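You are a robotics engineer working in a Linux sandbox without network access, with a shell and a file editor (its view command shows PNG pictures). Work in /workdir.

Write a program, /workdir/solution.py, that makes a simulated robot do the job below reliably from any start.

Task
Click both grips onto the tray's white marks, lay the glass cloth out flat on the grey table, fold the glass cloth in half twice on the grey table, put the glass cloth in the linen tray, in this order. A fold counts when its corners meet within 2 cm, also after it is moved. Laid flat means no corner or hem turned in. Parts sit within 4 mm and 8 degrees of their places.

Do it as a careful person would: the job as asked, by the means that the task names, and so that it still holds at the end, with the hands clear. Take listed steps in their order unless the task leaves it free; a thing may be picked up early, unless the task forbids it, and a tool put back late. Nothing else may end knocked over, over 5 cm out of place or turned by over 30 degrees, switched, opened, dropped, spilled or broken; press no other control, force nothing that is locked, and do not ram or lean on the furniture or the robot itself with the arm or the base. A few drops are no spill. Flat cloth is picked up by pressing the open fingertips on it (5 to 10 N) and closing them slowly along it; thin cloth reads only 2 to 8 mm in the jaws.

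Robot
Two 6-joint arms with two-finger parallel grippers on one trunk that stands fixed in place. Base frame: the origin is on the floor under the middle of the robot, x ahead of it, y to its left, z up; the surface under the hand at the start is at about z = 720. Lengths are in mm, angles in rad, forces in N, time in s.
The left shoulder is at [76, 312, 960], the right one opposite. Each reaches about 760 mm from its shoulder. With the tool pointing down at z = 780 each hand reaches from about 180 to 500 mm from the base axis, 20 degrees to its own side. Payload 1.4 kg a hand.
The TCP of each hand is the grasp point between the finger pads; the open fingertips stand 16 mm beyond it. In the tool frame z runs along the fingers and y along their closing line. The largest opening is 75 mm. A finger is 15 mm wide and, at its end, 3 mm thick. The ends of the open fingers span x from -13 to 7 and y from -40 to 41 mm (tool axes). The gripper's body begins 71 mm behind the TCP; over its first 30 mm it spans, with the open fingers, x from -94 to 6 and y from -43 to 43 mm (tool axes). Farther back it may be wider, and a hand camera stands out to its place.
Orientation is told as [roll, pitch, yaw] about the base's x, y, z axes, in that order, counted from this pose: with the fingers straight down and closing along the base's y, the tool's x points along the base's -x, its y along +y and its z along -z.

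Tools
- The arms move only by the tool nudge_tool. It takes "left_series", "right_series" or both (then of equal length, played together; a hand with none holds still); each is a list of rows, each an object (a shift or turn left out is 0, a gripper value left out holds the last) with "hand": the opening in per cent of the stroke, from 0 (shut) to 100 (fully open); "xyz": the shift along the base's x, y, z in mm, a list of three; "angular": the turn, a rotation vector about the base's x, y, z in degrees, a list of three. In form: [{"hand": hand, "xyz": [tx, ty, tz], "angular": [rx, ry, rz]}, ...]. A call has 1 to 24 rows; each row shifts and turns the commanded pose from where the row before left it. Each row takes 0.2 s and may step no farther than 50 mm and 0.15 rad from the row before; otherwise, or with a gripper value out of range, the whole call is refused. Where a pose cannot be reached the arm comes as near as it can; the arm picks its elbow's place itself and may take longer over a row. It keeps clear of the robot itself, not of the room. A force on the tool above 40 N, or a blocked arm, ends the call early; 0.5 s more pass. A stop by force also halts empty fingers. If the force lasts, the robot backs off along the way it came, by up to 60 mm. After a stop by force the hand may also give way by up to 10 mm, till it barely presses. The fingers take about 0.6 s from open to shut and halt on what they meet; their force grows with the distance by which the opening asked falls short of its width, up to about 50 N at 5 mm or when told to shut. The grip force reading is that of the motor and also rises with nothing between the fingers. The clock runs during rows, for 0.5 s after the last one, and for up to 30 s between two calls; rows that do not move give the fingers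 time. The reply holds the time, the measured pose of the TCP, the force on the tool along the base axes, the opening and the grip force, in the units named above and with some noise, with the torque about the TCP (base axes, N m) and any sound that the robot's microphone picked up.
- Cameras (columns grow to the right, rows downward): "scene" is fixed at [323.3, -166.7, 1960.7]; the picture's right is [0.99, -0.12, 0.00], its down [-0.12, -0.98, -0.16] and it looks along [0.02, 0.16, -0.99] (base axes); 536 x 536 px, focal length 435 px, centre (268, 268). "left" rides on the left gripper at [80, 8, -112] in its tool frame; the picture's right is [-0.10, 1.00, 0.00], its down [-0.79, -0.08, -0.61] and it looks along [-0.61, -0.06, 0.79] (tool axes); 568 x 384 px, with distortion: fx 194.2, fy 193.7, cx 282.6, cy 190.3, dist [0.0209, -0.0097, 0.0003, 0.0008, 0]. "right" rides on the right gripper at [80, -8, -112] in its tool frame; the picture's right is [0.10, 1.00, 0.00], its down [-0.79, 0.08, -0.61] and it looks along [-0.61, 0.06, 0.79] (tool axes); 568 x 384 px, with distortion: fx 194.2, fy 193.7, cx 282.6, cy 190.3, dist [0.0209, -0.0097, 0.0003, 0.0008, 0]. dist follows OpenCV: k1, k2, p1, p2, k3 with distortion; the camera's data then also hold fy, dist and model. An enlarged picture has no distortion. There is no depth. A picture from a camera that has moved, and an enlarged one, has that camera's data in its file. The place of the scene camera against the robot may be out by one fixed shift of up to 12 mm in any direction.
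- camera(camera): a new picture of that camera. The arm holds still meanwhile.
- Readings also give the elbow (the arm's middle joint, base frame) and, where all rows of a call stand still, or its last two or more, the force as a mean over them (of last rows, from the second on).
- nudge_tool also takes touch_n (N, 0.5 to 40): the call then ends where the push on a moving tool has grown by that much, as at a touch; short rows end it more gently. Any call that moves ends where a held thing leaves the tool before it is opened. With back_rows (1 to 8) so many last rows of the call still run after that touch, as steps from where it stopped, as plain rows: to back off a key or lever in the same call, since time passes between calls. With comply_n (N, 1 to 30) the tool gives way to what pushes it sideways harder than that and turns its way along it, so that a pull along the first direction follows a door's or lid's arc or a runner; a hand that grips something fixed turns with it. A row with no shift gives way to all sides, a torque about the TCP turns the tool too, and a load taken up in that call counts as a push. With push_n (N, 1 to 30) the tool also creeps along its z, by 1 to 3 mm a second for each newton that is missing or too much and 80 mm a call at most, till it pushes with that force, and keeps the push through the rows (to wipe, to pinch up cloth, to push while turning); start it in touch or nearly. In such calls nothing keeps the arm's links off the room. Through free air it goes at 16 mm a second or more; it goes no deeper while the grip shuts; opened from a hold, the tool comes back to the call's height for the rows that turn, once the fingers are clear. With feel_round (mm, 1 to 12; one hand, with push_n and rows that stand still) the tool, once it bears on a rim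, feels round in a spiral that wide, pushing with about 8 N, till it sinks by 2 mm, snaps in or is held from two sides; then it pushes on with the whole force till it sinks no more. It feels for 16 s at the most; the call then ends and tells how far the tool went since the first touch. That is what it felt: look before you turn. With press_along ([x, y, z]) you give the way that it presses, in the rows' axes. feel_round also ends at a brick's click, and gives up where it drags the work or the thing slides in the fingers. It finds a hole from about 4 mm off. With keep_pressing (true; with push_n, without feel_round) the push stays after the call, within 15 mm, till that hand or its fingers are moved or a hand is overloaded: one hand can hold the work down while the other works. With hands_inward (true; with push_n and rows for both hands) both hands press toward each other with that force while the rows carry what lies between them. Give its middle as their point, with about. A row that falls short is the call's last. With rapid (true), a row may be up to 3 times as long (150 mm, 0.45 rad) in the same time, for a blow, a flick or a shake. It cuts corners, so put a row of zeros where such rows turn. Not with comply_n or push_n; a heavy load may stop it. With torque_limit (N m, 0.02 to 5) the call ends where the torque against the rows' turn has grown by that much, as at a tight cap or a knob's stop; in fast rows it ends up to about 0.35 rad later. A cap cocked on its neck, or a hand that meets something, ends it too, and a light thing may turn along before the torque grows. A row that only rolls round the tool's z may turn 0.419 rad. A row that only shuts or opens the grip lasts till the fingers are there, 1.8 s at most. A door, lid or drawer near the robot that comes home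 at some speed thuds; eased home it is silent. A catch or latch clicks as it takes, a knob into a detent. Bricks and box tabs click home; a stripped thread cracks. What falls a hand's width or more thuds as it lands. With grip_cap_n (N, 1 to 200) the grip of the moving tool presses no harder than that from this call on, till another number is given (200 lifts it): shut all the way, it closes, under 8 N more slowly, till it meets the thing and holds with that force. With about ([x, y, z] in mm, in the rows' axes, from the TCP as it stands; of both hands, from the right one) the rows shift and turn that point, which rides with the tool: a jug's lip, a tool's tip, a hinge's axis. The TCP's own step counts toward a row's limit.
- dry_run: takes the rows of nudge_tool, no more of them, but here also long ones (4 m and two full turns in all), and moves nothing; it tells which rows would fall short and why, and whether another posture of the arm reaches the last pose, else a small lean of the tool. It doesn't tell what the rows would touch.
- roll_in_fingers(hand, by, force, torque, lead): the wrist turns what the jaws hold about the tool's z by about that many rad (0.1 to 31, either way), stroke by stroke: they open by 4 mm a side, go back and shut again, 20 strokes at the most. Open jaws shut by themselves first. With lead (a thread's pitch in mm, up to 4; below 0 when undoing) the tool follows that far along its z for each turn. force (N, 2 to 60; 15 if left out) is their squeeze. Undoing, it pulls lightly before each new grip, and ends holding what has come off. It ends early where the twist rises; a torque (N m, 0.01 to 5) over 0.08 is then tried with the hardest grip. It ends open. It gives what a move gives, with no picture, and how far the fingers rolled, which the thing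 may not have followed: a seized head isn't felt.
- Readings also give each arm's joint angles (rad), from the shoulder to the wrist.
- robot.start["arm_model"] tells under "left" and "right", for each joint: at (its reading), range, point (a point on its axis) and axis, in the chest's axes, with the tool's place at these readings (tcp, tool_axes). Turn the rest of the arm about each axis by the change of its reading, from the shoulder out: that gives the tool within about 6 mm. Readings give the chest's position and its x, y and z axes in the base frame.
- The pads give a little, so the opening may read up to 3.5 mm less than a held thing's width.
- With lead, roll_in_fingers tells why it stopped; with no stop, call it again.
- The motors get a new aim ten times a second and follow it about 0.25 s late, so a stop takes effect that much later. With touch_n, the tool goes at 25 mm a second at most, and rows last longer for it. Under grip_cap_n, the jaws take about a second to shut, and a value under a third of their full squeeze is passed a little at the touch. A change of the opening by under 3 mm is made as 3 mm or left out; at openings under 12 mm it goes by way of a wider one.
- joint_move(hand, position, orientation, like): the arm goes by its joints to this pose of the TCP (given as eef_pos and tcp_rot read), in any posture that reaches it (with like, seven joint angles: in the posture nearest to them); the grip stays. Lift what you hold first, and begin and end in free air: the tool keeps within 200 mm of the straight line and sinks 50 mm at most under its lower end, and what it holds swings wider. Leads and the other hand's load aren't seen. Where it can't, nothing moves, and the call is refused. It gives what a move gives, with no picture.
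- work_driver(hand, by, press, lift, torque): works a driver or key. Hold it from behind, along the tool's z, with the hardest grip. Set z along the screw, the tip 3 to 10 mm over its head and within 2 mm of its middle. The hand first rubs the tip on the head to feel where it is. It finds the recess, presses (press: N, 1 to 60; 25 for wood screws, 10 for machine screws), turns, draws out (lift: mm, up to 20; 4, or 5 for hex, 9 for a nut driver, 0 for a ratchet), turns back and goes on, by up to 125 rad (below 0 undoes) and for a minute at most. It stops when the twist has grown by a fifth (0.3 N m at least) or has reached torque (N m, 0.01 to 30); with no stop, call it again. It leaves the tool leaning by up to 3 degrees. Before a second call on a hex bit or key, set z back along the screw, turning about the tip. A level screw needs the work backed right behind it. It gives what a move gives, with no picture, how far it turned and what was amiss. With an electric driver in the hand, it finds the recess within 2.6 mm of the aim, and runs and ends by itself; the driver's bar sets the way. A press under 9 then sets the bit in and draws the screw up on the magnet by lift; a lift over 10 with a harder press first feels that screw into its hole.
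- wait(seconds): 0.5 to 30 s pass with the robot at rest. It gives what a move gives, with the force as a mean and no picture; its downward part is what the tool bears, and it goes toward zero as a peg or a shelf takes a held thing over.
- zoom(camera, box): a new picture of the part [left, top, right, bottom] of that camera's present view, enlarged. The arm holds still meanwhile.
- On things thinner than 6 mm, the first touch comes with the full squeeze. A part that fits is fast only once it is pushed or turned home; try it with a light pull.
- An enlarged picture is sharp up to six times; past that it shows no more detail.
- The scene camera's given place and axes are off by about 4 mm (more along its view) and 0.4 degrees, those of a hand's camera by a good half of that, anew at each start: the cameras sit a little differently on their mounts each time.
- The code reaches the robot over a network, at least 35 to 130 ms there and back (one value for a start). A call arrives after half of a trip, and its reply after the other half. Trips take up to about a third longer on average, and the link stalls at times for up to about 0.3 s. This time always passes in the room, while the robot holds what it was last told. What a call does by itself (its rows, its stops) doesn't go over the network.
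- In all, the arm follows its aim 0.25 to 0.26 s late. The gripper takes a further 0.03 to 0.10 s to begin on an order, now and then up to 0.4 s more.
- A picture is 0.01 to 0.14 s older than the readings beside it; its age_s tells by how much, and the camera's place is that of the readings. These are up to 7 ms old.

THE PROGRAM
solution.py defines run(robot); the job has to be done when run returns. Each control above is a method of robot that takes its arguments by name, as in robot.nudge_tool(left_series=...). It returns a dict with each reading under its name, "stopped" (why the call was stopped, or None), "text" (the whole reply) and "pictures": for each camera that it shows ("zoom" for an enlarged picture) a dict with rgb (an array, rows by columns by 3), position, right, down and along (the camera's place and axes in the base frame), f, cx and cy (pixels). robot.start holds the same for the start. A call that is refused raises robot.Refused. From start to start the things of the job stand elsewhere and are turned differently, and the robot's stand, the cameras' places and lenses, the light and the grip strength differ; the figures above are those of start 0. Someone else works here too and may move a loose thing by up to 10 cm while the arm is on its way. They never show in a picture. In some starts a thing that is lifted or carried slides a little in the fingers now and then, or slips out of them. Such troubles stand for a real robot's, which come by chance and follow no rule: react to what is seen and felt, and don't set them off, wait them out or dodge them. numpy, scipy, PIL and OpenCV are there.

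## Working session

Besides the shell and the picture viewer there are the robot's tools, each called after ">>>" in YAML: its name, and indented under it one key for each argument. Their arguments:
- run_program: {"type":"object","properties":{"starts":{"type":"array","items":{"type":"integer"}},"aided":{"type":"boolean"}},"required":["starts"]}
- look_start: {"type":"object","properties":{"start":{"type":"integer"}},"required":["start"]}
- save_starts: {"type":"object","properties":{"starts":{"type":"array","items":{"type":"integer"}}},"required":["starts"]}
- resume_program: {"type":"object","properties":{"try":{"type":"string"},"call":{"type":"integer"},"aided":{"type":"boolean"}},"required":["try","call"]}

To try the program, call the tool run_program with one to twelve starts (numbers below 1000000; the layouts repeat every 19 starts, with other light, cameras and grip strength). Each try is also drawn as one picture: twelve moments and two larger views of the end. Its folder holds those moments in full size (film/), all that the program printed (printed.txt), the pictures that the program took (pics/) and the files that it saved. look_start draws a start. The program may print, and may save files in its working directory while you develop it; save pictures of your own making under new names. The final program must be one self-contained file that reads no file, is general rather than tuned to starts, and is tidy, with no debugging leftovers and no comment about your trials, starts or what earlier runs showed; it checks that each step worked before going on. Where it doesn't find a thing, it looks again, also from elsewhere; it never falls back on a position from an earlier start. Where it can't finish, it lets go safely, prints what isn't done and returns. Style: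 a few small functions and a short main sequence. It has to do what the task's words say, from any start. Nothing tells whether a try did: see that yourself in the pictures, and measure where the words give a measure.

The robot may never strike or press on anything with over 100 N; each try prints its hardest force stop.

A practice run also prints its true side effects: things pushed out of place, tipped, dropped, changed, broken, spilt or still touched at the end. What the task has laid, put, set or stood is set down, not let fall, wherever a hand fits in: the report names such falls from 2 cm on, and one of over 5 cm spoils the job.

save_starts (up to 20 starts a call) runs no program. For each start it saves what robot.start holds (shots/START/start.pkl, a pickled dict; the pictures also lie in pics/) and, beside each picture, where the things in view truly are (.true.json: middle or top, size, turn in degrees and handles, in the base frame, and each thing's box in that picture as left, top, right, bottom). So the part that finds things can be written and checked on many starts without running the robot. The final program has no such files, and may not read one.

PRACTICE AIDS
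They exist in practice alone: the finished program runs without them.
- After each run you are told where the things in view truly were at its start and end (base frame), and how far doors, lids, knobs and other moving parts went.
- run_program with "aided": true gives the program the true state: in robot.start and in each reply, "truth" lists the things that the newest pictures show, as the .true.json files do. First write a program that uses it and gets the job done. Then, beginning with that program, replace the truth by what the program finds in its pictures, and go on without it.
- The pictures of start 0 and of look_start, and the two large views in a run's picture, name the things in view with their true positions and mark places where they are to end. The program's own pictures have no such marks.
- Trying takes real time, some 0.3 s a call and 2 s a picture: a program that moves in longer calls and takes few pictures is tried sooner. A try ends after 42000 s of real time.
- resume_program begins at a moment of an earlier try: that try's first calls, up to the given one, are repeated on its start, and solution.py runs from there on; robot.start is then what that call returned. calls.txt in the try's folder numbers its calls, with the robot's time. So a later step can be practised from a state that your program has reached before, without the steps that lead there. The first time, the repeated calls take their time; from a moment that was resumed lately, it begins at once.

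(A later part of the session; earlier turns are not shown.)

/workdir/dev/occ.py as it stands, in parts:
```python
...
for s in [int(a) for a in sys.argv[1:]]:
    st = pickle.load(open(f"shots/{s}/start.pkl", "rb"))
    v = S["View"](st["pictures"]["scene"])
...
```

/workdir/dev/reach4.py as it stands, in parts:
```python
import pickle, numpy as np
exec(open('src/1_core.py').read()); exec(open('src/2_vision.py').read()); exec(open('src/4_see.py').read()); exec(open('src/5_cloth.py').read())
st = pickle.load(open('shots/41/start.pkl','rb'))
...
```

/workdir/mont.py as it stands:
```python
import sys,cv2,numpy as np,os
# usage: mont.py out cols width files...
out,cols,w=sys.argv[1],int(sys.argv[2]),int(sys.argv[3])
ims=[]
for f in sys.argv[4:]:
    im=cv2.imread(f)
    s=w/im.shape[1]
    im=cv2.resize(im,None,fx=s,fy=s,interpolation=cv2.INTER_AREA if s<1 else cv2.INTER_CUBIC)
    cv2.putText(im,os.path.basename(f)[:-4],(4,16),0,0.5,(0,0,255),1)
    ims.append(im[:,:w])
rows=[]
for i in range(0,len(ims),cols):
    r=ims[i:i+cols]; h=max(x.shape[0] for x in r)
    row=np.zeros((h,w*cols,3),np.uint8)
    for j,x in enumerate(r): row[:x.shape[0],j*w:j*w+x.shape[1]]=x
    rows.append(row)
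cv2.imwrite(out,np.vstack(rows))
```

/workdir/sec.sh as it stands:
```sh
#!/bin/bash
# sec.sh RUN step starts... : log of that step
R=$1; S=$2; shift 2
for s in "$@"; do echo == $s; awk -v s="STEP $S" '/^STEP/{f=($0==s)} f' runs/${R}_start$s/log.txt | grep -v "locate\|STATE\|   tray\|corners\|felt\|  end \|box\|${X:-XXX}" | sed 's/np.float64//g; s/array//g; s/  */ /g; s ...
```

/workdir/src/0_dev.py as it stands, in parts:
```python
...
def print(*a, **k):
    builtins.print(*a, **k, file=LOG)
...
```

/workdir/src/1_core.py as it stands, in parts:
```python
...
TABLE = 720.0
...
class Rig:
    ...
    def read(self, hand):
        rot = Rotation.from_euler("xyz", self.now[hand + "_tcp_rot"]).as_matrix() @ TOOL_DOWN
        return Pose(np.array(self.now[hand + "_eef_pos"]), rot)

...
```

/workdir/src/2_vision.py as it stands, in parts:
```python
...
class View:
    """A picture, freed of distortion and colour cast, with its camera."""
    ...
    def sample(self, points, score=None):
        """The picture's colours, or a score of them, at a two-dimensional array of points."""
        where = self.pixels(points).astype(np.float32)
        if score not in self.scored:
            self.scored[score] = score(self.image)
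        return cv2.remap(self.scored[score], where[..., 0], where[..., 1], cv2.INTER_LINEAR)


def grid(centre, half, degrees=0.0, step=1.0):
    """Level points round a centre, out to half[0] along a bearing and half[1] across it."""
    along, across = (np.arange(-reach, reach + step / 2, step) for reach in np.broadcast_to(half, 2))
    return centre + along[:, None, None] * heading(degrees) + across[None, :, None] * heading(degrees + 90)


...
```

```bash
cd /workdir; sed -n 25,46p runs/148_start52/log.txt | cut -c1-200 | grep -v locate; sed -n 78,102p runs/148_start52/log.txt | cut -c1-170 | grep -v "locate\|felt"; python3 - <<'E'
import json,glob,numpy as np
seen=set()
for s in range(40,59):
    t=json.load(open(glob.glob(f'shots/{s}/pics/*scene.true.json')[0]))['things']
    tr=[x for x in t if x['name']=='linen tray' and 'centre' in x][0]; tb=[x for x in t if x['name']=='grey table'][0]; c=[x for x in t if x['name']=='glass cloth'][0]
    y=tb['top'][1]; yaw=np.radians(tr['yaw']+90); re=tr['centre'][1]-125*np.cos(yaw)-165*abs(np.sin(yaw))
    print(s,'near',tb['top'][0]-390,'left',y+475,'wall',y-475,'tray',tr['centre'][:2],tr['yaw']+90,'right edge',round(re),'space',round(re-y+475),'c3',c['own_corners'][3][:2])
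E
```

```text
STEP spread
   corners [(0.97, [324, -379], -30, 'right', True), (0.9, [376, -39], -6, 'left', True)]
   near right [(0.91, [-7.5, -11.3], -27, 'right', True)]
   near right [(0.93, [0.2, 1.9], -30, 'right', True), (0.74, [40.4, 45.8], -24, 'left', False)]
      felt [(np.float64(-0.7), np.float64(0.14))] [16.4] [array([-2.3,  1.5,  0. ])]
   peek pressed [[335, -369, 737]] c0 [373 -22 721] 0-3 [ 50 342   1] 1-2 [ 95 153 -10] 0-1 [-208  120    0] 3-2 [-163  -69  -11]
   peek gathered [[335, -369, 737]] c0 [373 -22 721] 0-3 [ 43 330   1] 1-2 [ 95 153  -9] 0-1 [-208  120    0] 3-2 [-156  -57  -10]
      shut [array([ 1.4, -0.2,  2.4])]
   peek pinched [2.2] [[333, -369, 758]] c0 [373 -22 721] 0-3 [ 40 335 -12] 1-2 [ 96 153  -8] 0-1 [-208  120    0] 3-2 [-152  -62    4]
   near left [(0.92, [-1.8, -5.4], -3, 'left', True)]
   near left [(0.89, [1.2, -1.3], -3, 'left', True)]
      felt [(np.float64(-1.1), np.float64(-0.56))] [17.7] [array([ 0.1, -1.6,  0. ])]
      felt [(np.float64(-0.3), np.float64(-0.06))] [18.2] [array([-1.1, -0.9,  0.1])]
   peek pressed [[381, -75, 737]] c0 [374 -23 721] 0-3 [ 30 318  -7] 1-2 [ 96 153  -9] 0-1 [-207  119    0] 3-2 [-141  -46   -2]
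   peek gathered [[384, -79, 737]] c0 [375 -43 720] 0-3 [ 30 298  -8] 1-2 [ 96 153  -9] 0-1 [-206   99   -1] 3-2 [-140  -46   -2]
      shut [array([ 3.3, -3.9,  3. ])]
   peek pinched [2.2] [[381, -73, 753]] c0 [369 -40 721] 0-3 [ 24 301  -7] 1-2 [ 96 153  -9] 0-1 [-212  102    0] 3-2 [-140  -46   -2]
   span 439.0 419.0
   peek hang 682 292.5 [] c0 [ 696   13 1042] 0-3 [ -8 425 -20] 1-2 [-18 476  -9] 0-1 [-18 -18 246] 3-2 [-28  33 257]
   note: 122.9 ['stopped in row 2 (right hand): the force on the tool passed its limit at 52 N (the readings are from after the stop); the commanded pose is now the me']
Looking again: stopped in row 2 (right hand): the force on the tool passed its limit at 52 N (the readings are from after the stop); the commanded pose is now the measured one.
   tray [453.1 218.2] 6.22 [([449.0, 234.0, 740.0], 6.0)]
STEP fold1
   peek pressed [[452, 8, 736]] c0 [278  38 721] 0-3 [ -9 490  -3] 1-2 [ -3 491   0] 0-1 [-332    0    0] 3-2 [-326    1    3]
   peek gathered [[455, 8, 736]] c0 [297  47 721] 0-3 [ 14 496  -4] 1-2 [-16 495   0] 0-1 [-302    4    0] 3-2 [-332    3    4]
      shut [array([1.6, 1.1, 4.8])]
   peek pinched [2.2] [[452, 10, 756]] c0 [296  47 721] 0-3 [ 13 496  -4] 1-2 [-25 495   0] 0-1 [-295    0    0] 3-2 [-333   -1    4]
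      lopsided left 67.3 -52.0
   peek pressed [[456, -450, 737]] c0 [297  48 721] 0-3 [ 14 494  -3] 1-2 [-23 494   0] 0-1 [-294    1    0] 3-2 [-331    1    3]
   peek gathered [[457, -450, 735]] c0 [297  48 721] 0-3 [  5 497  -3] 1-2 [ -8 496   0] 0-1 [-295    4    0] 3-2 [-308    3    3]
      shut [array([0.6, 1.3, 3.6])]
   peek pinched [2.2] [[454, -445, 746]] c0 [297  48 721] 0-3 [ -1 497  -3] 1-2 [ -2 496   0] 0-1 [-295    4    0] 3-2 [-296    3    3]
      lopsided right 68.0 -52.0
      holding right [ 262.  -454.9  911.5] -7 -20
   peek hang [] c0 [265  21 743] 0-3 [ 41 490  12] 1-2 [ 46 483  18] 0-1 [-19  10  -4] 3-2 [-14   3   2]
      holding right [ 268.  -454.9  902.5] 0 -20
      holding right [ 345.  -454.9  874.5] 0 -5
   note: 267.0 ['stopped in row 11 (right hand): the force on the tool passed its limit at 40 N (the readings are from after the stop); the commanded pose is now the m']
40 near 157.0 left 464.0 wall -486.0 tray [405.0, 291.0] 10.0 right edge 139 space 625 c3 [275.0, -310.0]
41 near 207.0 left 464.0 wall -486.0 tray [454.0, 299.0] -3.0 right edge 166 space 652 c3 [325.0, -310.0]
42 near 157.0 left 414.0 wall -536.0 tray [390.0, 259.0] 1.0 right edge 131 space 667 c3 [275.0, -360.0]
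43 near 207.0 left 414.0 wall -536.0 tray [447.0, 250.0] -9.0 right edge 101 space 637 c3 [325.0, -360.0]
44 near 157.0 left 514.0 wall -436.0 tray [392.0, 369.0] -1.0 right edge 241 space 677 c3 [275.0, -260.0]
45 near 157.0 left 464.0 wall -486.0 tray [392.0, 319.0] -1.0 right edge 191 space 677 c3 [275.0, -310.0]
46 near 207.0 left 414.0 wall -536.0 tray [446.0, 254.0] 3.0 right edge 121 space 657 c3 [325.0, -360.0]
47 near 257.0 left 364.0 wall -586.0 tray [505.0, 218.0] -2.0 right edge 87 space 673 c3 [375.0, -410.0]
48 near 157.0 left 514.0 wall -436.0 tray [401.0, 353.0] -2.0 right edge 222 space 658 c3 [275.0, -260.0]
49 near 157.0 left 464.0 wall -486.0 tray [392.0, 298.0] 4.0 right edge 162 space 648 c3 [275.0, -310.0]
50 near 257.0 left 414.0 wall -536.0 tray [499.0, 259.0] -5.0 right edge 120 space 656 c3 [375.0, -360.0]
51 near 157.0 left 514.0 wall -436.0 tray [394.0, 358.0] -4.0 right edge 222 space 658 c3 [275.0, -260.0]
52 near 207.0 left 414.0 wall -536.0 tray [449.0, 234.0] 6.0 right edge 92 space 628 c3 [325.0, -360.0]
53 near 207.0 left 414.0 wall -536.0 tray [442.0, 255.0] 1.0 right edge 127 space 663 c3 [325.0, -360.0]
54 near 157.0 left 514.0 wall -436.0 tray [400.0, 364.0] -4.0 right edge 228 space 664 c3 [275.0, -260.0]
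55 near 157.0 left 514.0 wall -436.0 tray [397.0, 372.0] -1.0 right edge 244 space 680 c3 [275.0, -260.0]
56 near 207.0 left 414.0 wall -536.0 tray [442.0, 273.0] 0.0 right edge 148 space 684 c3 [325.0, -360.0]
57 near 207.0 left 414.0 wall -536.0 tray [442.0, 261.0] 0.0 right edge 136 space 672 c3 [325.0, -360.0]
58 near 207.0 left 414.0 wall -536.0 tray [440.0, 248.0] -1.0 right edge 120 space 656 c3 [325.0, -360.0]
```

View /workdir/runs/148_start52/film.png

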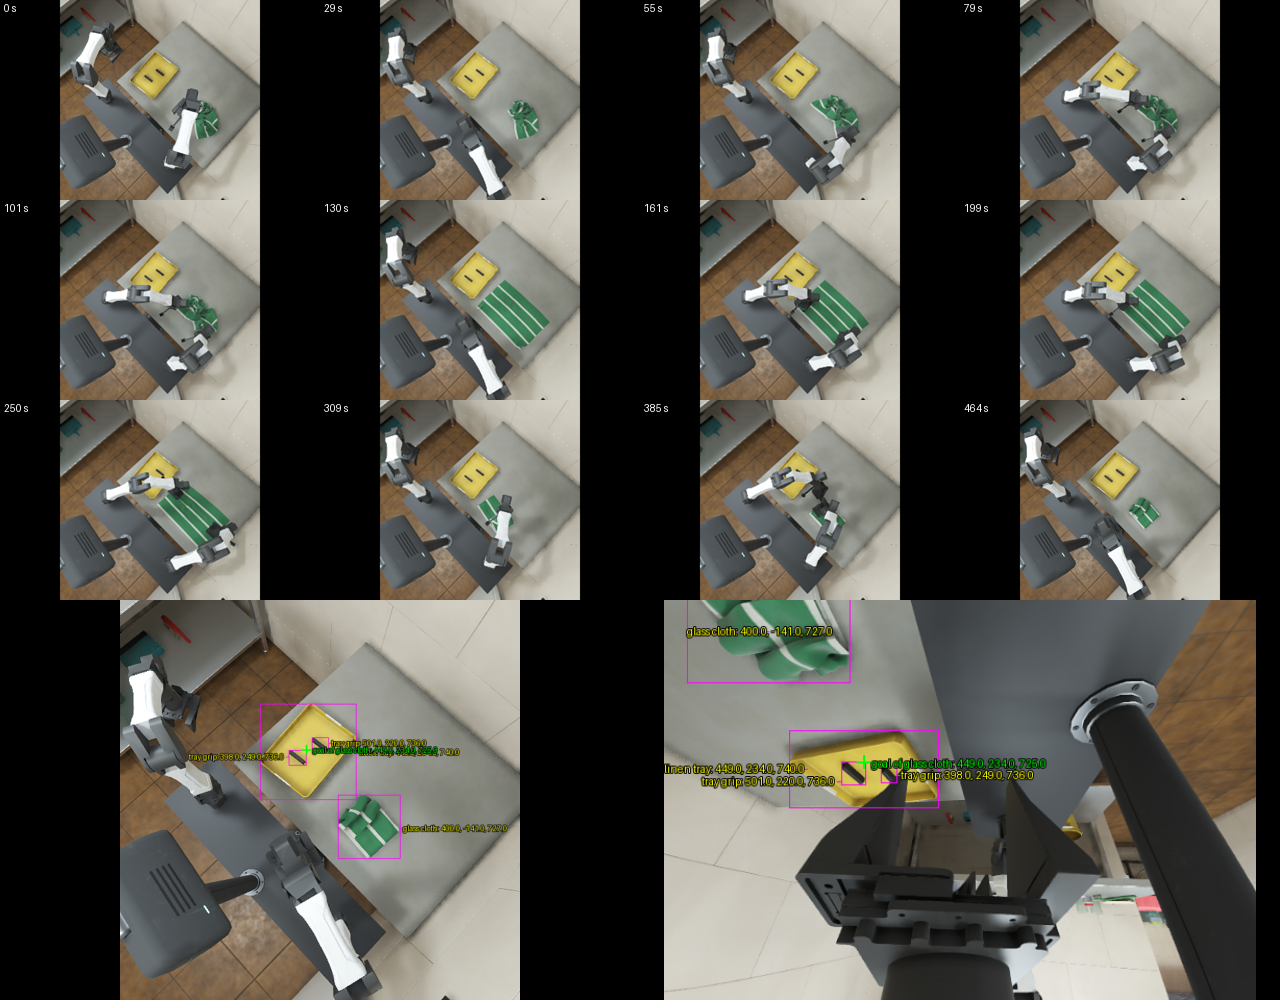

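```bash
cd /workdir; awk '$2>112 && $2<126' runs/148_start52/calls.txt | cut -c1-260; echo; awk '$2>255 && $2<281' runs/148_start52/calls.txt | cut -c1-260; cat runs/148_start52/printed.txt | tail -5 | cut -c1-400; ls runs/148_start52/film | head -20
```

```text
112 116.5 s nudge_tool
113 117.9 s nudge_tool
114 118.7 s nudge_tool
115 119.4 s nudge_tool
116 120.2 s nudge_tool
117 121.0 s nudge_tool
118 122.1 s nudge_tool
119 122.9 s nudge_tool
120 123.7 s nudge_tool
121 124.7 s nudge_tool
122 125.8 s nudge_tool

258 255.2 s nudge_tool
259 255.3 s zoom
260 255.3 s camera
261 257.3 s nudge_tool
262 258.3 s nudge_tool
263 259.2 s nudge_tool
264 259.3 s zoom
265 259.4 s camera
266 259.4 s camera
267 264.0 s nudge_tool
268 264.1 s zoom
269 264.2 s camera
270 267.0 s nudge_tool
271 267.7 s nudge_tool
272 268.7 s nudge_tool
273 269.4 s nudge_tool
274 273.2 s nudge_tool
275 273.3 s zoom
276 273.4 s zoom
277 273.8 s zoom
278 273.8 s zoom
279 275.0 s nudge_tool
280 278.1 s nudge_tool
281 278.2 s camera
282 279.2 s nudge_tool
283 280.0 s nudge_tool
284 280.9 s nudge_tool
FAILED the cloth is not folded in the tray
00_0s.png
01_29s.png
02_55s.png
03_79s.png
04_101s.png
05_130s.png
06_161s.png
07_199s.png
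08_250s.png
09_309s.png
10_385s.png
11_464s.png
```

```bash
cd /workdir; python3 mont.py m.png 3 536 runs/148_start52/film/01_29s.png runs/148_start52/film/07_199s.png runs/148_start52/film/08_250s.png; ls runs/148_start52/*loc_right* | head -20
```

```text
runs/148_start52/d003_loc_right.png
runs/148_start52/d004_loc_right.png
runs/148_start52/d036_loc_right.png
runs/148_start52/d038_loc_right.png
runs/148_start52/d047_loc_right.png
runs/148_start52/d049_loc_right.png
runs/148_start52/d050_loc_right.png
runs/148_start52/d061_loc_right.png
runs/148_start52/d062_loc_right.png
runs/148_start52/d066_loc_right.png
runs/148_start52/d067_loc_right.png
```

View /workdir/m.png

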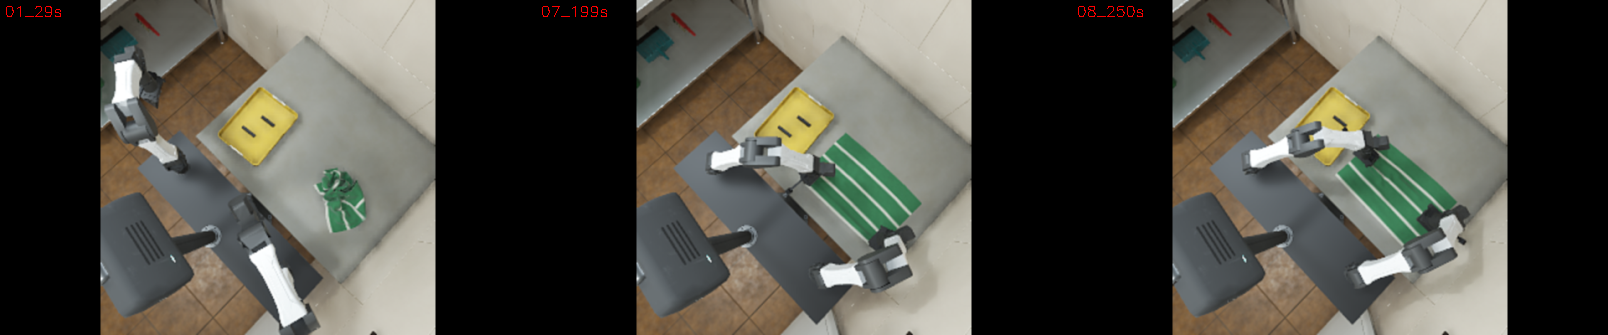

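```bash
cd /workdir; for s in 54 55 51; do echo == $s; awk '/^STEP/{f=($0=="STEP fold1")} f' runs/148_start$s/log.txt | grep "felt\|locate\|pressed\|gathered" | sed 's/np.float64//g; s/array//g; s/  */ /g' | cut -c1-190 | head -22; done; ls runs/148_start54/ | tr '\n' ' ' | cut -c1-900
```

```text
== 54
 locate#23 left chg [ 3.5 10.3 4.9] [ 1.2 -0.8 0.3] err [ 0.7 -14. -0.8] [ 0.3 -1.6 -0.9] sd [0.8 1. 0.6] [0.4 0.2 0.2] fit 789 / 831 chi 15.2
 locate#24 right chg [ 5.1 4.8 -2.2] [0.4 0.1 0.4] err [ 0.1 -5.5 0.9] [-0.7 -1.2 1.2] sd [0.8 0.9 0.6] [0.4 0.3 0.2] fit 867 / 947 chi 5.3
 locate#25 left chg [0.2 4.2 0.9] [ 0.2 -0. 0. ] err [ 5.3 -4.2 3.8] [ 1.6 -2.2 -0.6] sd [0.5 0.5 0.4] [0.5 0.2 0.1] fit 716 / 789 chi 6.1
 locate#26 right chg [1.9 2.2 0.6] [-0.1 0.2 0. ] err [ 4.8 -0.8 -1.7] [-0.3 -1.1 1.6] sd [0.4 0.4 0.4] [0.4 0.2 0.1] fit 767 / 894 chi 3.6
 felt [((-3.9), (0.32))] [17.2] [([ 0.5, -1.2, 0.5])]
 felt [((-0.6), (0.49))] [15.5] [([ 1.4, -1.6, 0.2])]
 felt [((0.0), (0.05))] [16.0] [([ 0.3, -0.3, 0. ])]
 peek pressed [[449, 156, 737]] c0 [277 182 721] 0-3 [ 9 489 -2] 1-2 [ 11 485 0] 0-1 [-332 17 0] 3-2 [-330 13 2]
 peek gathered [[452, 155, 736]] c0 [298 190 721] 0-3 [ 32 496 -2] 1-2 [ -1 494 0] 0-1 [-299 17 0] 3-2 [-332 15 2]
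 felt [((2.5), (-0.89))] [16.2] [([ 1.8, -0.3, -0.2])]
 felt [((0.4), (-0.53))] [15.2] [([ 2.5, -0.7, -0. ])]
 felt [((0.0), (-0.56))] [16.2] [([ 2.4, -0.2, 0.1])]
 felt [((-0.1), (-0.73))] [17.7] [([3. , 0.1, 0.1])]
 peek pressed [[446, -301, 737]] c0 [295 189 721] 0-3 [ 29 494 -2] 1-2 [-13 494 -1] 0-1 [-292 13 0] 3-2 [-334 13 1]
 peek gathered [[456, -301, 736]] c0 [295 189 721] 0-3 [ 29 494 -2] 1-2 [ -9 495 -1] 0-1 [-292 13 0] 3-2 [-330 14 1]
 felt [((-0.6), (-0.62))] [15.7] [([ 2.4, -1.1, 0.2])]
 felt [((-0.2), (-0.35))] [16.7] [([1.6, 0.1, 0.1])]
 peek pressed [[445, -301, 737]] c0 [297 192 721] 0-3 [ 40 494 -3] 1-2 [ -2 490 -1] 0-1 [-291 20 0] 3-2 [-333 16 2]
 peek gathered [[454, -301, 735]] c0 [297 192 721] 0-3 [ 41 493 -2] 1-2 [ 3 494 -1] 0-1 [-291 20 0] 3-2 [-329 21 1]
 felt [((-0.4), (-0.38))] [13.7] [([-0.8, 0.7, 0.1])]
 peek pressed [[434, -299, 737]] c0 [298 194 721] 0-3 [ 52 492 -3] 1-2 [ 9 491 -1] 0-1 [-291 26 0] 3-2 [-334 25 2]
 peek gathered [[441, -300, 736]] c0 [298 194 721] 0-3 [ 54 490 -2] 1-2 [ 17 495 -1] 0-1 [-291 26 0] 3-2 [-328 31 1]
== 55
 locate#23 left chg [-4.9 4.9 -0.6] [ 0.8 0.7 -0.2] err [ 9.3 0.1 -1.7] [-2.2 -3.5 4.6] sd [0.7 0.8 0.5] [0.4 0.2 0.2] fit 891 / 901 chi 3.2
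 locate#24 right chg [8.6 6. 1.1] [ 0.4 -1. -0.1] err [-1.5 2.7 1.9] [-0.1 -1.6 -1.1] sd [0.7 0.7 0.5] [0.3 0.2 0.1] fit 980 / 983 chi 5.4
 locate#25 left chg [-0.4 0.5 0.5] [-0.1 -0.1 -0.2] err [ 4.5 5. -1.6] [-1.4 -2.7 4.4] sd [0.4 0.4 0.3] [0.3 0.2 0.1] fit 840 / 874 chi 1.0
 locate#26 right chg [-0.1 1.6 1.4] [-0.1 0.1 0.1] err [7.8 8.6 2.3] [ 0.3 -2.7 -1.2] sd [0.3 0.3 0.3] [0.3 0.1 0.1] fit 891 / 920 chi 2.3
 felt [((1.2), (0.81))] [16.1] [([ 1.7, -1.7, -0.1])]
 felt [((-0.0), (0.42))] [15.2] [([ 1.6, -0.9, 0. ])]
 peek pressed [[445, 170, 737]] c0 [266 174 721] 0-3 [-15 488 -2] 1-2 [-14 486 0] 0-1 [-332 -4 0] 3-2 [-331 -6 2]
 peek gathered [[449, 170, 737]] c0 [287 182 721] 0-3 [ 8 494 -2] 1-2 [-25 493 0] 0-1 [-300 -3 0] 3-2 [-333 -4 2]
 felt [((-1.8), (-0.36))] [16.8] [([ 0.6, -0.6, 0.2])]
 peek pressed [[454, -284, 737]] c0 [282 179 721] 0-3 [ 3 491 -2] 1-2 [-39 493 0] 0-1 [-293 -10 0] 3-2 [-335 -8 2]
 peek gathered [[458, -284, 736]] c0 [281 177 721] 0-3 [-19 496 -3] 1-2 [-27 495 0] 0-1 [-294 -11 0] 3-2 [-302 -12 3]
== 51
 locate#23 left chg [-0.1 11.6 3.3] [ 1.6 -0. 0.2] err [ 8.4 -19.8 1.1] [ 1.8 -2.7 0.2] sd [0.8 1. 0.6] [0.4 0.2 0.2] fit 773 / 809 chi 15.4
 locate#24 right chg [11.2 11. -1.1] [ 1.3 -0.8 0.1] err [ -8.9 -18.9 -1.5] [ 1.3 1.4 -5.4] sd [0.9 0.9 0.6] [0.4 0.3 0.2] fit 873 / 1042 chi 14.9
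 locate#25 left chg [-0.7 3.1 0.9] [ 0.2 -0. -0.2] err [ 9.6 -9. 4.1] [ 3.6 -2.5 0.4] sd [0.4 0.5 0.4] [0.4 0.2 0.1] fit 750 / 817 chi 4.1
 locate#26 right chg [2.3 3.3 0. ] [0.3 0.5 0.1] err [ 2. -8.1 -3.1] [ 2.5 0.5 -5.3] sd [0.5 0.5 0.4] [0.4 0.2 0.2] fit 751 / 919 chi 7.3
 felt [((-3.5), (0.82))] [18.3] [([ 0.6, -0.9, 0.5])]
 felt [((-0.6), (0.68))] [16.5] [([2.8, 0.2, 0.2])]
 felt [((-0.4), (0.58))] [16.1] [([ 2.6, -0.4, 0.2])]
 felt [((-0.4), (0.62))] [17.5] [([ 2.5, -0.7, 0.1])]
 peek pressed [[452, 159, 737]] c0 [267 173 721] 0-3 [-25 484 -1] 1-2 [-21 484 0] 0-1 [-332 -10 0] 3-2 [-328 -10 1]
 peek gathered [[460, 158, 736]] c0 [280 178 721] 0-3 [-10 487 -1] 1-2 [-21 486 0] 0-1 [-319 -7 0] 3-2 [-330 -8 1]
 felt [((3.1), (-0.64))] [13.0] [([-0.2, 1.4, -0.3])]
 felt [((0.5), (-0.05))] [14.5] [([ 0.3, 0.7, -0.1])]
 peek pressed [[464, -290, 736]] c0 [273 180 721] 0-3 [-17 486 -1] 1-2 [-41 493 0] 0-1 [-307 -17 0] 3-2 [-331 -10 1]
 peek gathered [[470, -290, 736]] c0 [272 175 721] 0-3 [-37 490 -1] 1-2 [-35 495 0] 0-1 [-307 -19 0] 3-2 [-305 -14 1]
calls.txt d001_loc_left.png d002_loc_left.png d003_loc_right.png d004_loc_right.png d005_cloth.png d006_close.png d007_peek.png d008_cloth.png d009_close.png d010_close.png d011_peek.png d012_peek.png d013_peek.png d014_close.png d015_close.png d016_peek.png d017_peek.png d018_peek.png d019_peek.png d020_peek.png d021_peek.png d022_cloth.png d023_loc_left.png d024_loc_right.png d025_loc_left.png d026_loc_right.png d027_peek.png d028_peek.png d029_peek.png d030_peek.png d031_peek.png d032_peek.png d033_peek.png d034_peek.png d035_peek.png d036_peek.png d037_peek.png d038_peek.png d039_peek.png d040_peek.png d041_peek.png d042_cloth.png film film.png log.txt pics printed.txt solution.py 
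```

```bash
cd /workdir; cat > dev/drift.py <<'E'
import re,glob,sys,numpy as np
step=sys.argv[1]
for f in sorted(sum([glob.glob(f'runs/{r}_start*/log.txt') for r in sys.argv[2:]],[])):
    on=False; felt=[]; out=[]
    for l in open(f):
        if l.startswith('STEP'): on=l.split()[1]==step
        if not on: continue
        l=l.replace('np.float64','')
        if 'felt' in l:
            m=re.findall(r'\(\(([-\d.]+)\), \(([-\d.]+)\)\)',l); felt.append(float(m[0][1]))
        m=re.match(r'\s*peek (pressed|gathered|pinched) (\[[\d.]+\] )?\[\[(-?\d+), (-?\d+), (\d+)\]\].*0-1 \[ *(-?\d+).*3-2 \[ *(-?\d+)',l)
        if m:
            k=m[1]; p=np.array([int(m[3]),int(m[4])]); left=p[1]>-100
            d=int(m[6]) if left else int(m[7])
            if k=='pressed': p0=p; d0=d
            if k=='gathered': dr=p-p0; d1=d
            if k=='pinched':
                s=1 if left else -1
                out.append(f"{'L' if left else 'R'} felt {[round(s*x,1) for x in felt]} sum {s*sum(felt):.1f} drift {dr.tolist()} gath {d1-d0},{d-d0} w{m[2]}"); felt=[]
    for o in out: print(f[5:16],o)
E
python3 dev/drift.py fold1 110 148
```

```text
148_start48 L felt [0.8, 0.6, 0.5, 0.3] sum 2.1 drift [9, -2] gath 35,41 w[1.6] 
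148_start48 R felt [0.6, 0.1] sum 0.7 drift [3, -1] gath 29,38 w[2.2] 
148_start49 L felt [0.4] sum 0.4 drift [0, 0] gath 32,37 w[2.2] 
148_start49 R felt [0.5] sum 0.5 drift [4, -1] gath 30,40 w[2.2] 
148_start50 L felt [1.0, 0.4] sum 1.4 drift [6, -1] gath 29,36 w[2.2] 
148_start50 R felt [0.6, 0.3] sum 0.9 drift [6, 0] gath 31,38 w[2.2] 
148_start51 L felt [0.8, 0.7, 0.6, 0.6] sum 2.7 drift [8, -1] gath 13,24 w[1.3] 
148_start51 R felt [0.6, 0.1] sum 0.7 drift [6, 0] gath 26,42 w[2.6] 
148_start52 L felt [1.0, 0.2] sum 1.2 drift [3, 0] gath 30,37 w[2.2] 
148_start52 R felt [1.0, 0.5, 0.4] sum 1.9 drift [1, 0] gath 23,35 w[2.2] 
148_start53 L felt [1.1, 0.4] sum 1.5 drift [6, -2] gath 28,37 w[2.3] 
148_start53 R felt [0.5, 0.5, 0.2] sum 1.2 drift [7, -2] gath 24,38 w[2.7] 
148_start54 L felt [0.3, 0.5, 0.1] sum 0.9 drift [3, -1] gath 33,40 w[2.3] 
148_start54 R felt [0.9, 0.5, 0.6, 0.7] sum 2.7 drift [10, 0] gath 4,5 w[0.0] 
148_start54 R felt [0.6, 0.3] sum 1.0 drift [9, 0] gath 4,4 w[0.0] 
148_start54 R felt [0.4] sum 0.4 drift [7, -1] gath 6,6 w[0.0] 
148_start55 L felt [0.8, 0.4] sum 1.2 drift [4, 0] gath 32,38 w[2.2] 
148_start55 R felt [0.4] sum 0.4 drift [4, 0] gath 33,41 w[2.2] 
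```

```bash
cd /workdir; sed -i 's/left=p\[1\]>-100/left=p[1]>(-100 if step=="fold1" else -200)/' dev/drift.py; python3 dev/drift.py spread 148 | cut -c1-110; python3 dev/drift.py fold2 148 | cut -c1-110; X="peek\|note\|holding" ./sec.sh 148 fold2 48 49 50 51 53 55
```

```text
148_start48 R felt [-0.6, 0.0, -0.4] sum -1.0 drift [-1, -2] gath 8,17 w[2.5] 
148_start48 L felt [0.0] sum 0.0 drift [3, -2] gath 0,-6 w[2.8] 
148_start49 R felt [-0.8, -0.4, 0.0] sum -1.2 drift [-1, -2] gath 6,-9 w[0.0] 
148_start49 R felt [0.1] sum 0.1 drift [0, 0] gath 7,10 w[2.2] 
148_start49 L felt [-0.6, -0.3] sum -0.9 drift [1, -4] gath 1,-5 w[2.0] 
148_start50 R felt [0.1, -0.3] sum -0.2 drift [3, 3] gath 14,11 w[2.6] 
148_start50 L felt [-0.1, -0.1] sum -0.2 drift [3, -4] gath -2,-10 w[2.6] 
148_start51 R felt [-0.9, -0.0, -0.5, 0.2] sum -1.3 drift [0, -1] gath 5,15 w[2.3] 
148_start51 L felt [-0.7, -0.3] sum -1.0 drift [4, -5] gath 1,-7 w[2.6] 
148_start52 R felt [0.3, -0.1] sum 0.2 drift [0, 0] gath 7,11 w[2.2] 
148_start52 L felt [-0.6, -0.1] sum -0.6 drift [3, -4] gath 1,-5 w[2.2] 
148_start52 R felt [0.4] sum 0.4 drift [0, 1] gath 6,9 w[2.2] 
148_start52 L felt [-0.0] sum -0.0 drift [0, -1] gath 2,3 w[2.2] 
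148_start53 R felt [-0.1, 0.3, -0.7, -0.2] sum -0.6 drift [0, -2] gath 7,9 w[2.7] 
148_start53 L felt [0.2] sum 0.2 drift [2, -4] gath -1,-9 w[2.7] 
148_start54 R felt [-1.1, -0.0, -0.4, -0.0] sum -1.6 drift [3, 3] gath 4,5 w[2.2] 
148_start54 L felt [-0.4, -0.4] sum -0.8 drift [3, -3] gath 1,-5 w[2.2] 
148_start55 R felt [-0.4, -0.3] sum -0.8 drift [0, -1] gath 6,7 w[2.5] 
148_start55 L felt [-0.4] sum -0.4 drift [2, -3] gath 0,-5 w[2.5] 
148_start48 R felt [-0.1, -0.3] sum -0.4 drift [0, 2] gath -2,-7 w[6.8] 
148_start49 R felt [-0.5, -0.2] sum -0.7 drift [1, 3] gath -1,-4 w[4.4] 
148_start50 R felt [-0.4, -0.4] sum -0.8 drift [1, 5] gath 3,14 w[3.6] 
148_start51 R felt [-0.2, -0.2] sum -0.4 drift [0, 4] gath -1,8 w[4.0] 
148_start52 R felt [-0.1, -0.1] sum -0.2 drift [2, 4] gath -1,3 w[5.8] 
148_start53 R felt [-0.1] sum -0.1 drift [0, 2] gath 1,1 w[4.9] 
148_start55 R felt [-0.2] sum -0.2 drift [1, 4] gath 1,-3 w[4.2] 
== 48
STEP fold2
 shut [([2.9, 1.9, 2.9])]
 at -66 excess 13.0 aside -19.1 stripe 13.0
 at -46 excess 0.0 aside -0.1 stripe 13.0
 aside 2.6
 T [[338, 143, 723], [345, 137, 721], [356, 128, 741], [345, 132, 742]] 0.26 761.0  [ 9.4 24.5 11.7 23. 29.5 21.6] {}
== 49
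STEP fold2
 shut [([2.3, 1.7, 2.8])]
 at -66 excess 11.0 aside -9.5 stripe 6.0
 at -50 excess 2.0 aside -0.8 stripe 6.0
 aside 0.5
 T [[341, 92, 723], [350, 92, 721], [346, 82, 737], [341, 87, 735]] 0.27 742.0  [ 9.2 19.3 7.3 13. 17.9 17.4] {}
== 50
STEP fold2
 shut [([2.6, 1.5, 2.5])]
 at -66 excess 9.0 aside -6.0 stripe 7.3
 at -52 excess 2.0 aside 2.2 stripe 7.3
Looking again: a stripe is not in sight.
 T [[335, 54, 723], [344, 53, 721], [339, -13, 732], [353, 46, 739]] 0.26 756.0  [ 9.3 67.1 61. 25.4 67.7 21.3] {}
== 51
STEP fold2
 shut [([2.8, 1.9, 3. ])]
 at -66 excess 15.0 aside -0.6 stripe 0.3
 at -44 excess 3.0 aside -9.4 stripe 0.3
 at -37 excess -0.0 aside -2.8 stripe 0.3
Looking again: a stripe is not in sight.
 T [[319, 141, 722], [330, 142, 721], [335, 148, 732], [331, 152, 731]] 0.27 745.0  [11.1 13.5 5.7 18.6 20.1 14.2] {}
== 53
STEP fold2
 shut [([ 2.9, -0.3, 3.9])]
 at -66 excess 10.0 aside -17.8 stripe 4.8
 at -51 excess 0.0 aside -1.2 stripe 4.8
 aside -1.1
 T [[319, 53, 721], [328, 54, 721], [320, 40, 741], [317, 43, 740]] 0.26 744.0  [ 9.1 25.7 4.4 21.6 23.9 24.6] {}
== 55
STEP fold2
 shut [([1.3, 2.3, 1.7])]
 at -66 excess 7.0 aside -23.3 stripe 11.6
 at -56 excess 2.0 aside -0.1 stripe 11.6
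 aside 1.7
 T [[328, 163, 722], [334, 163, 721], [332, 159, 733], [323, 165, 723]] 0.26 739.0  [ 6.1 12.8 14.7 5.5 12.4 11.4] {}
```

```bash
cd /workdir; cat pk.py; ./pk.py 148 fold2 5 320 48 49 50 51 53 55
```

```text
#!/usr/bin/env python3
# pk.py RUN step cols width [starts...] : montage of the pictures that a step saved (peeks and the cloth after it)
import sys, glob, re, subprocess, os
n, step, cols, width, *starts = sys.argv[1:]
files = []
for d in sorted(glob.glob(f"runs/{n}_start*"), key=lambda d: int(d.split("start")[1])):
    if starts and d.split("start")[1] not in starts: continue
    pics = sorted(glob.glob(d + "/d[0-9]*.png"))
    cloths = [i for i, p in enumerate(pics) if p.endswith("_cloth.png")]
    steps, k = [], -1
    for l in open(d + "/log.txt"):
        if "TRUE cloth" in l: k += 1
        if l.startswith("STEP") and l.split()[1] == step: steps.append(k)
    if not steps: continue
    k = steps[-1] if step == "spread" else steps[0]
    part = pics[cloths[k] + 1:(cloths[k + 1] + 1 if k + 1 < len(cloths) else None)]
    files += [p for p in part if "loc_" not in p and "close" not in p]
subprocess.run(["python3", "mont.py", "m.png", cols, width, *files])
print(len(files))
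28
```

View /workdir/m.png

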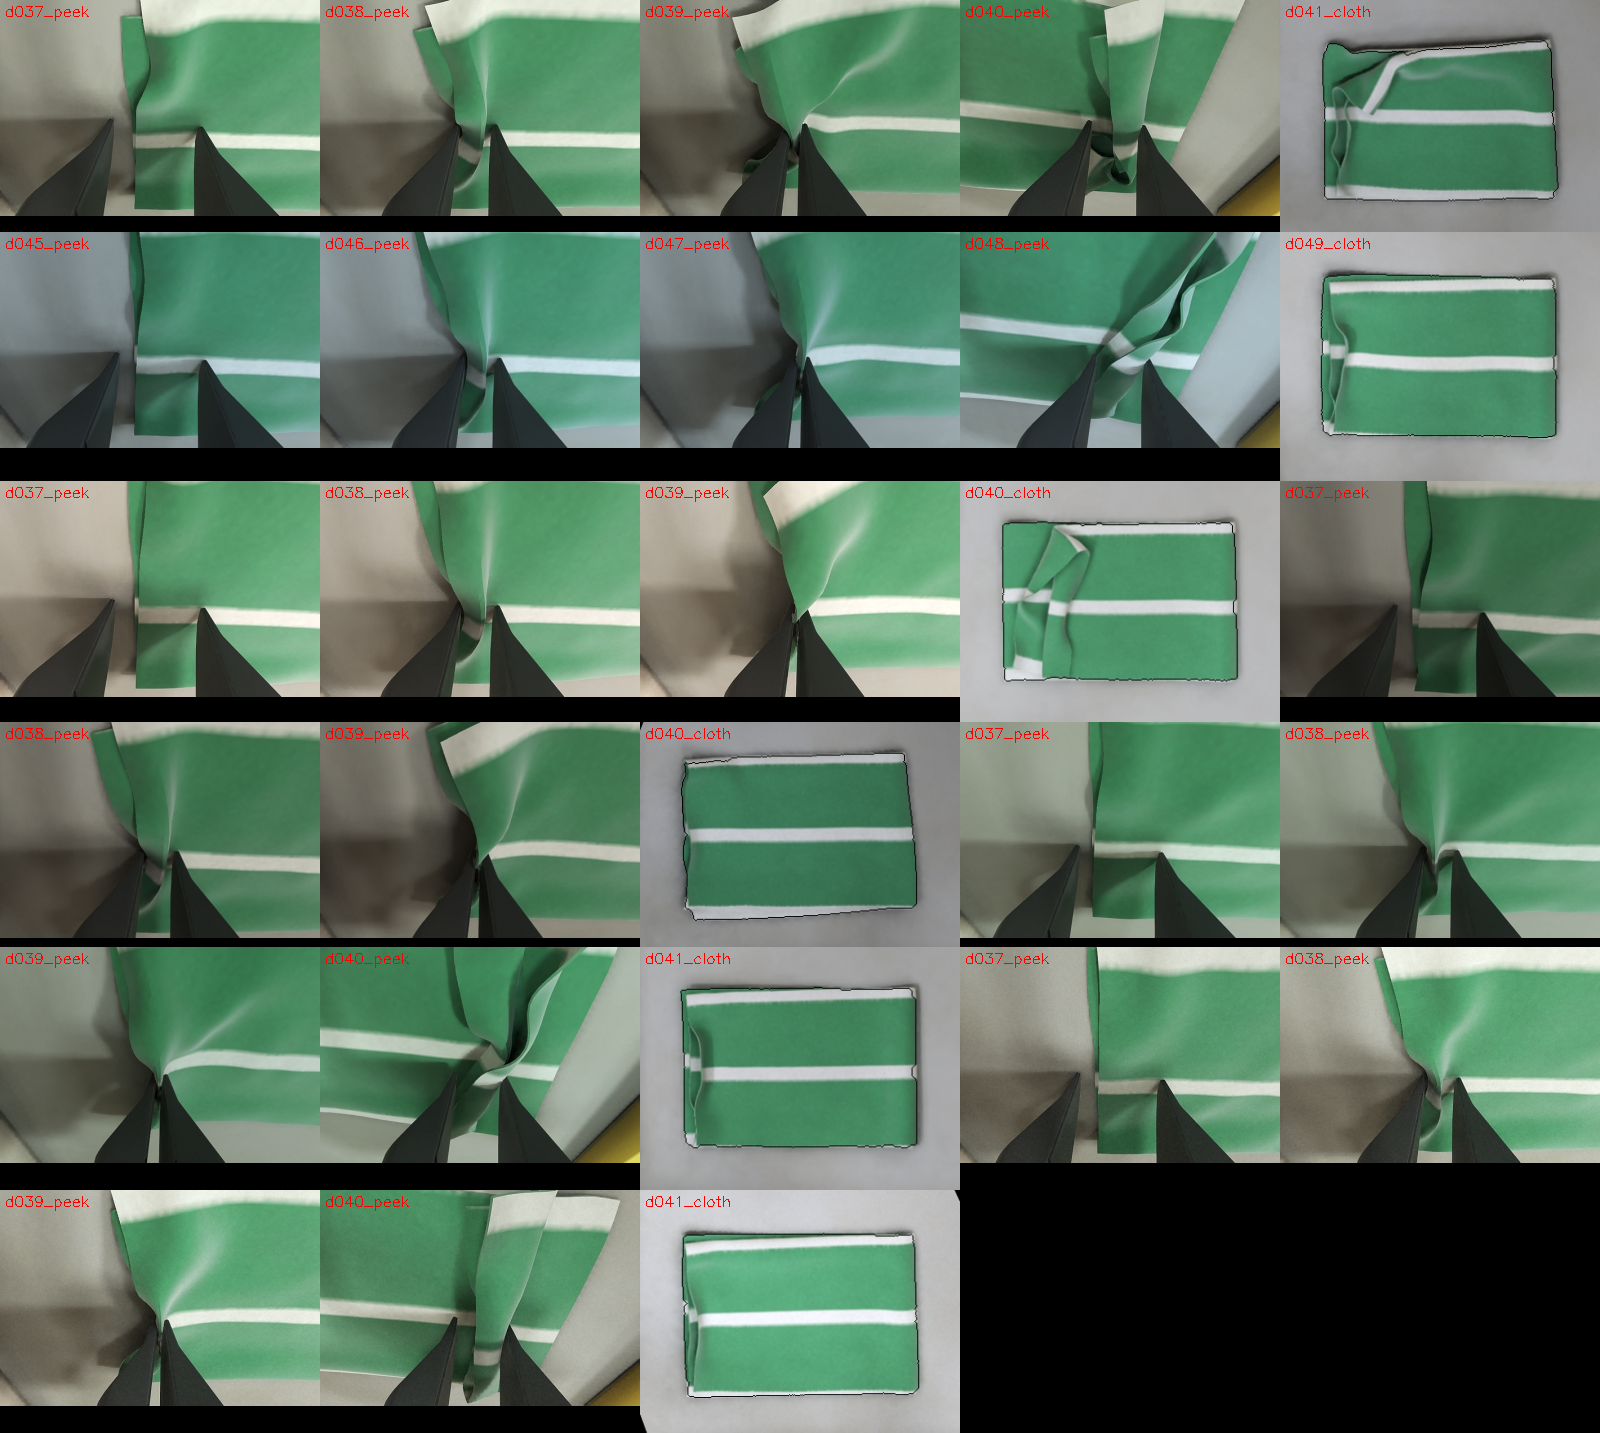

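```bash
cd /workdir
cat > dev/edges.py <<'E'
import sys,pickle,json,glob,builtins
exec(open('src/1_core.py').read()); exec(open('src/2_vision.py').read())
rows=[]
for s in range(40,60):
    st=pickle.load(open(f'shots/{s}/start.pkl','rb')); v=View(st['pictures']['scene'])
    t=json.load(open(glob.glob(f'shots/{s}/pics/*scene.true.json')[0]))['things']; tb=[x for x in t if x['name']=='grey table'][0]
    e=tb['top'][1]+475; n=tb['top'][0]-390
    im=v.sample(grid(np.array([n+330,e-30,TABLE]),(450,150),0,2))[::-1,::-1]
    cv2.putText(im:=np.ascontiguousarray(im),f"{s} {v.centre[0]:.0f},{v.centre[1]:.0f}",(2,12),0,0.45,(255,0,0))
    rows.append(im)
cv2.imwrite('m.png',np.vstack([np.hstack(rows[:10]),np.hstack(rows[10:])])[:,:,::-1].clip(0,255).astype(np.uint8))
E
python3 dev/edges.py
```

```text
(no output)
```

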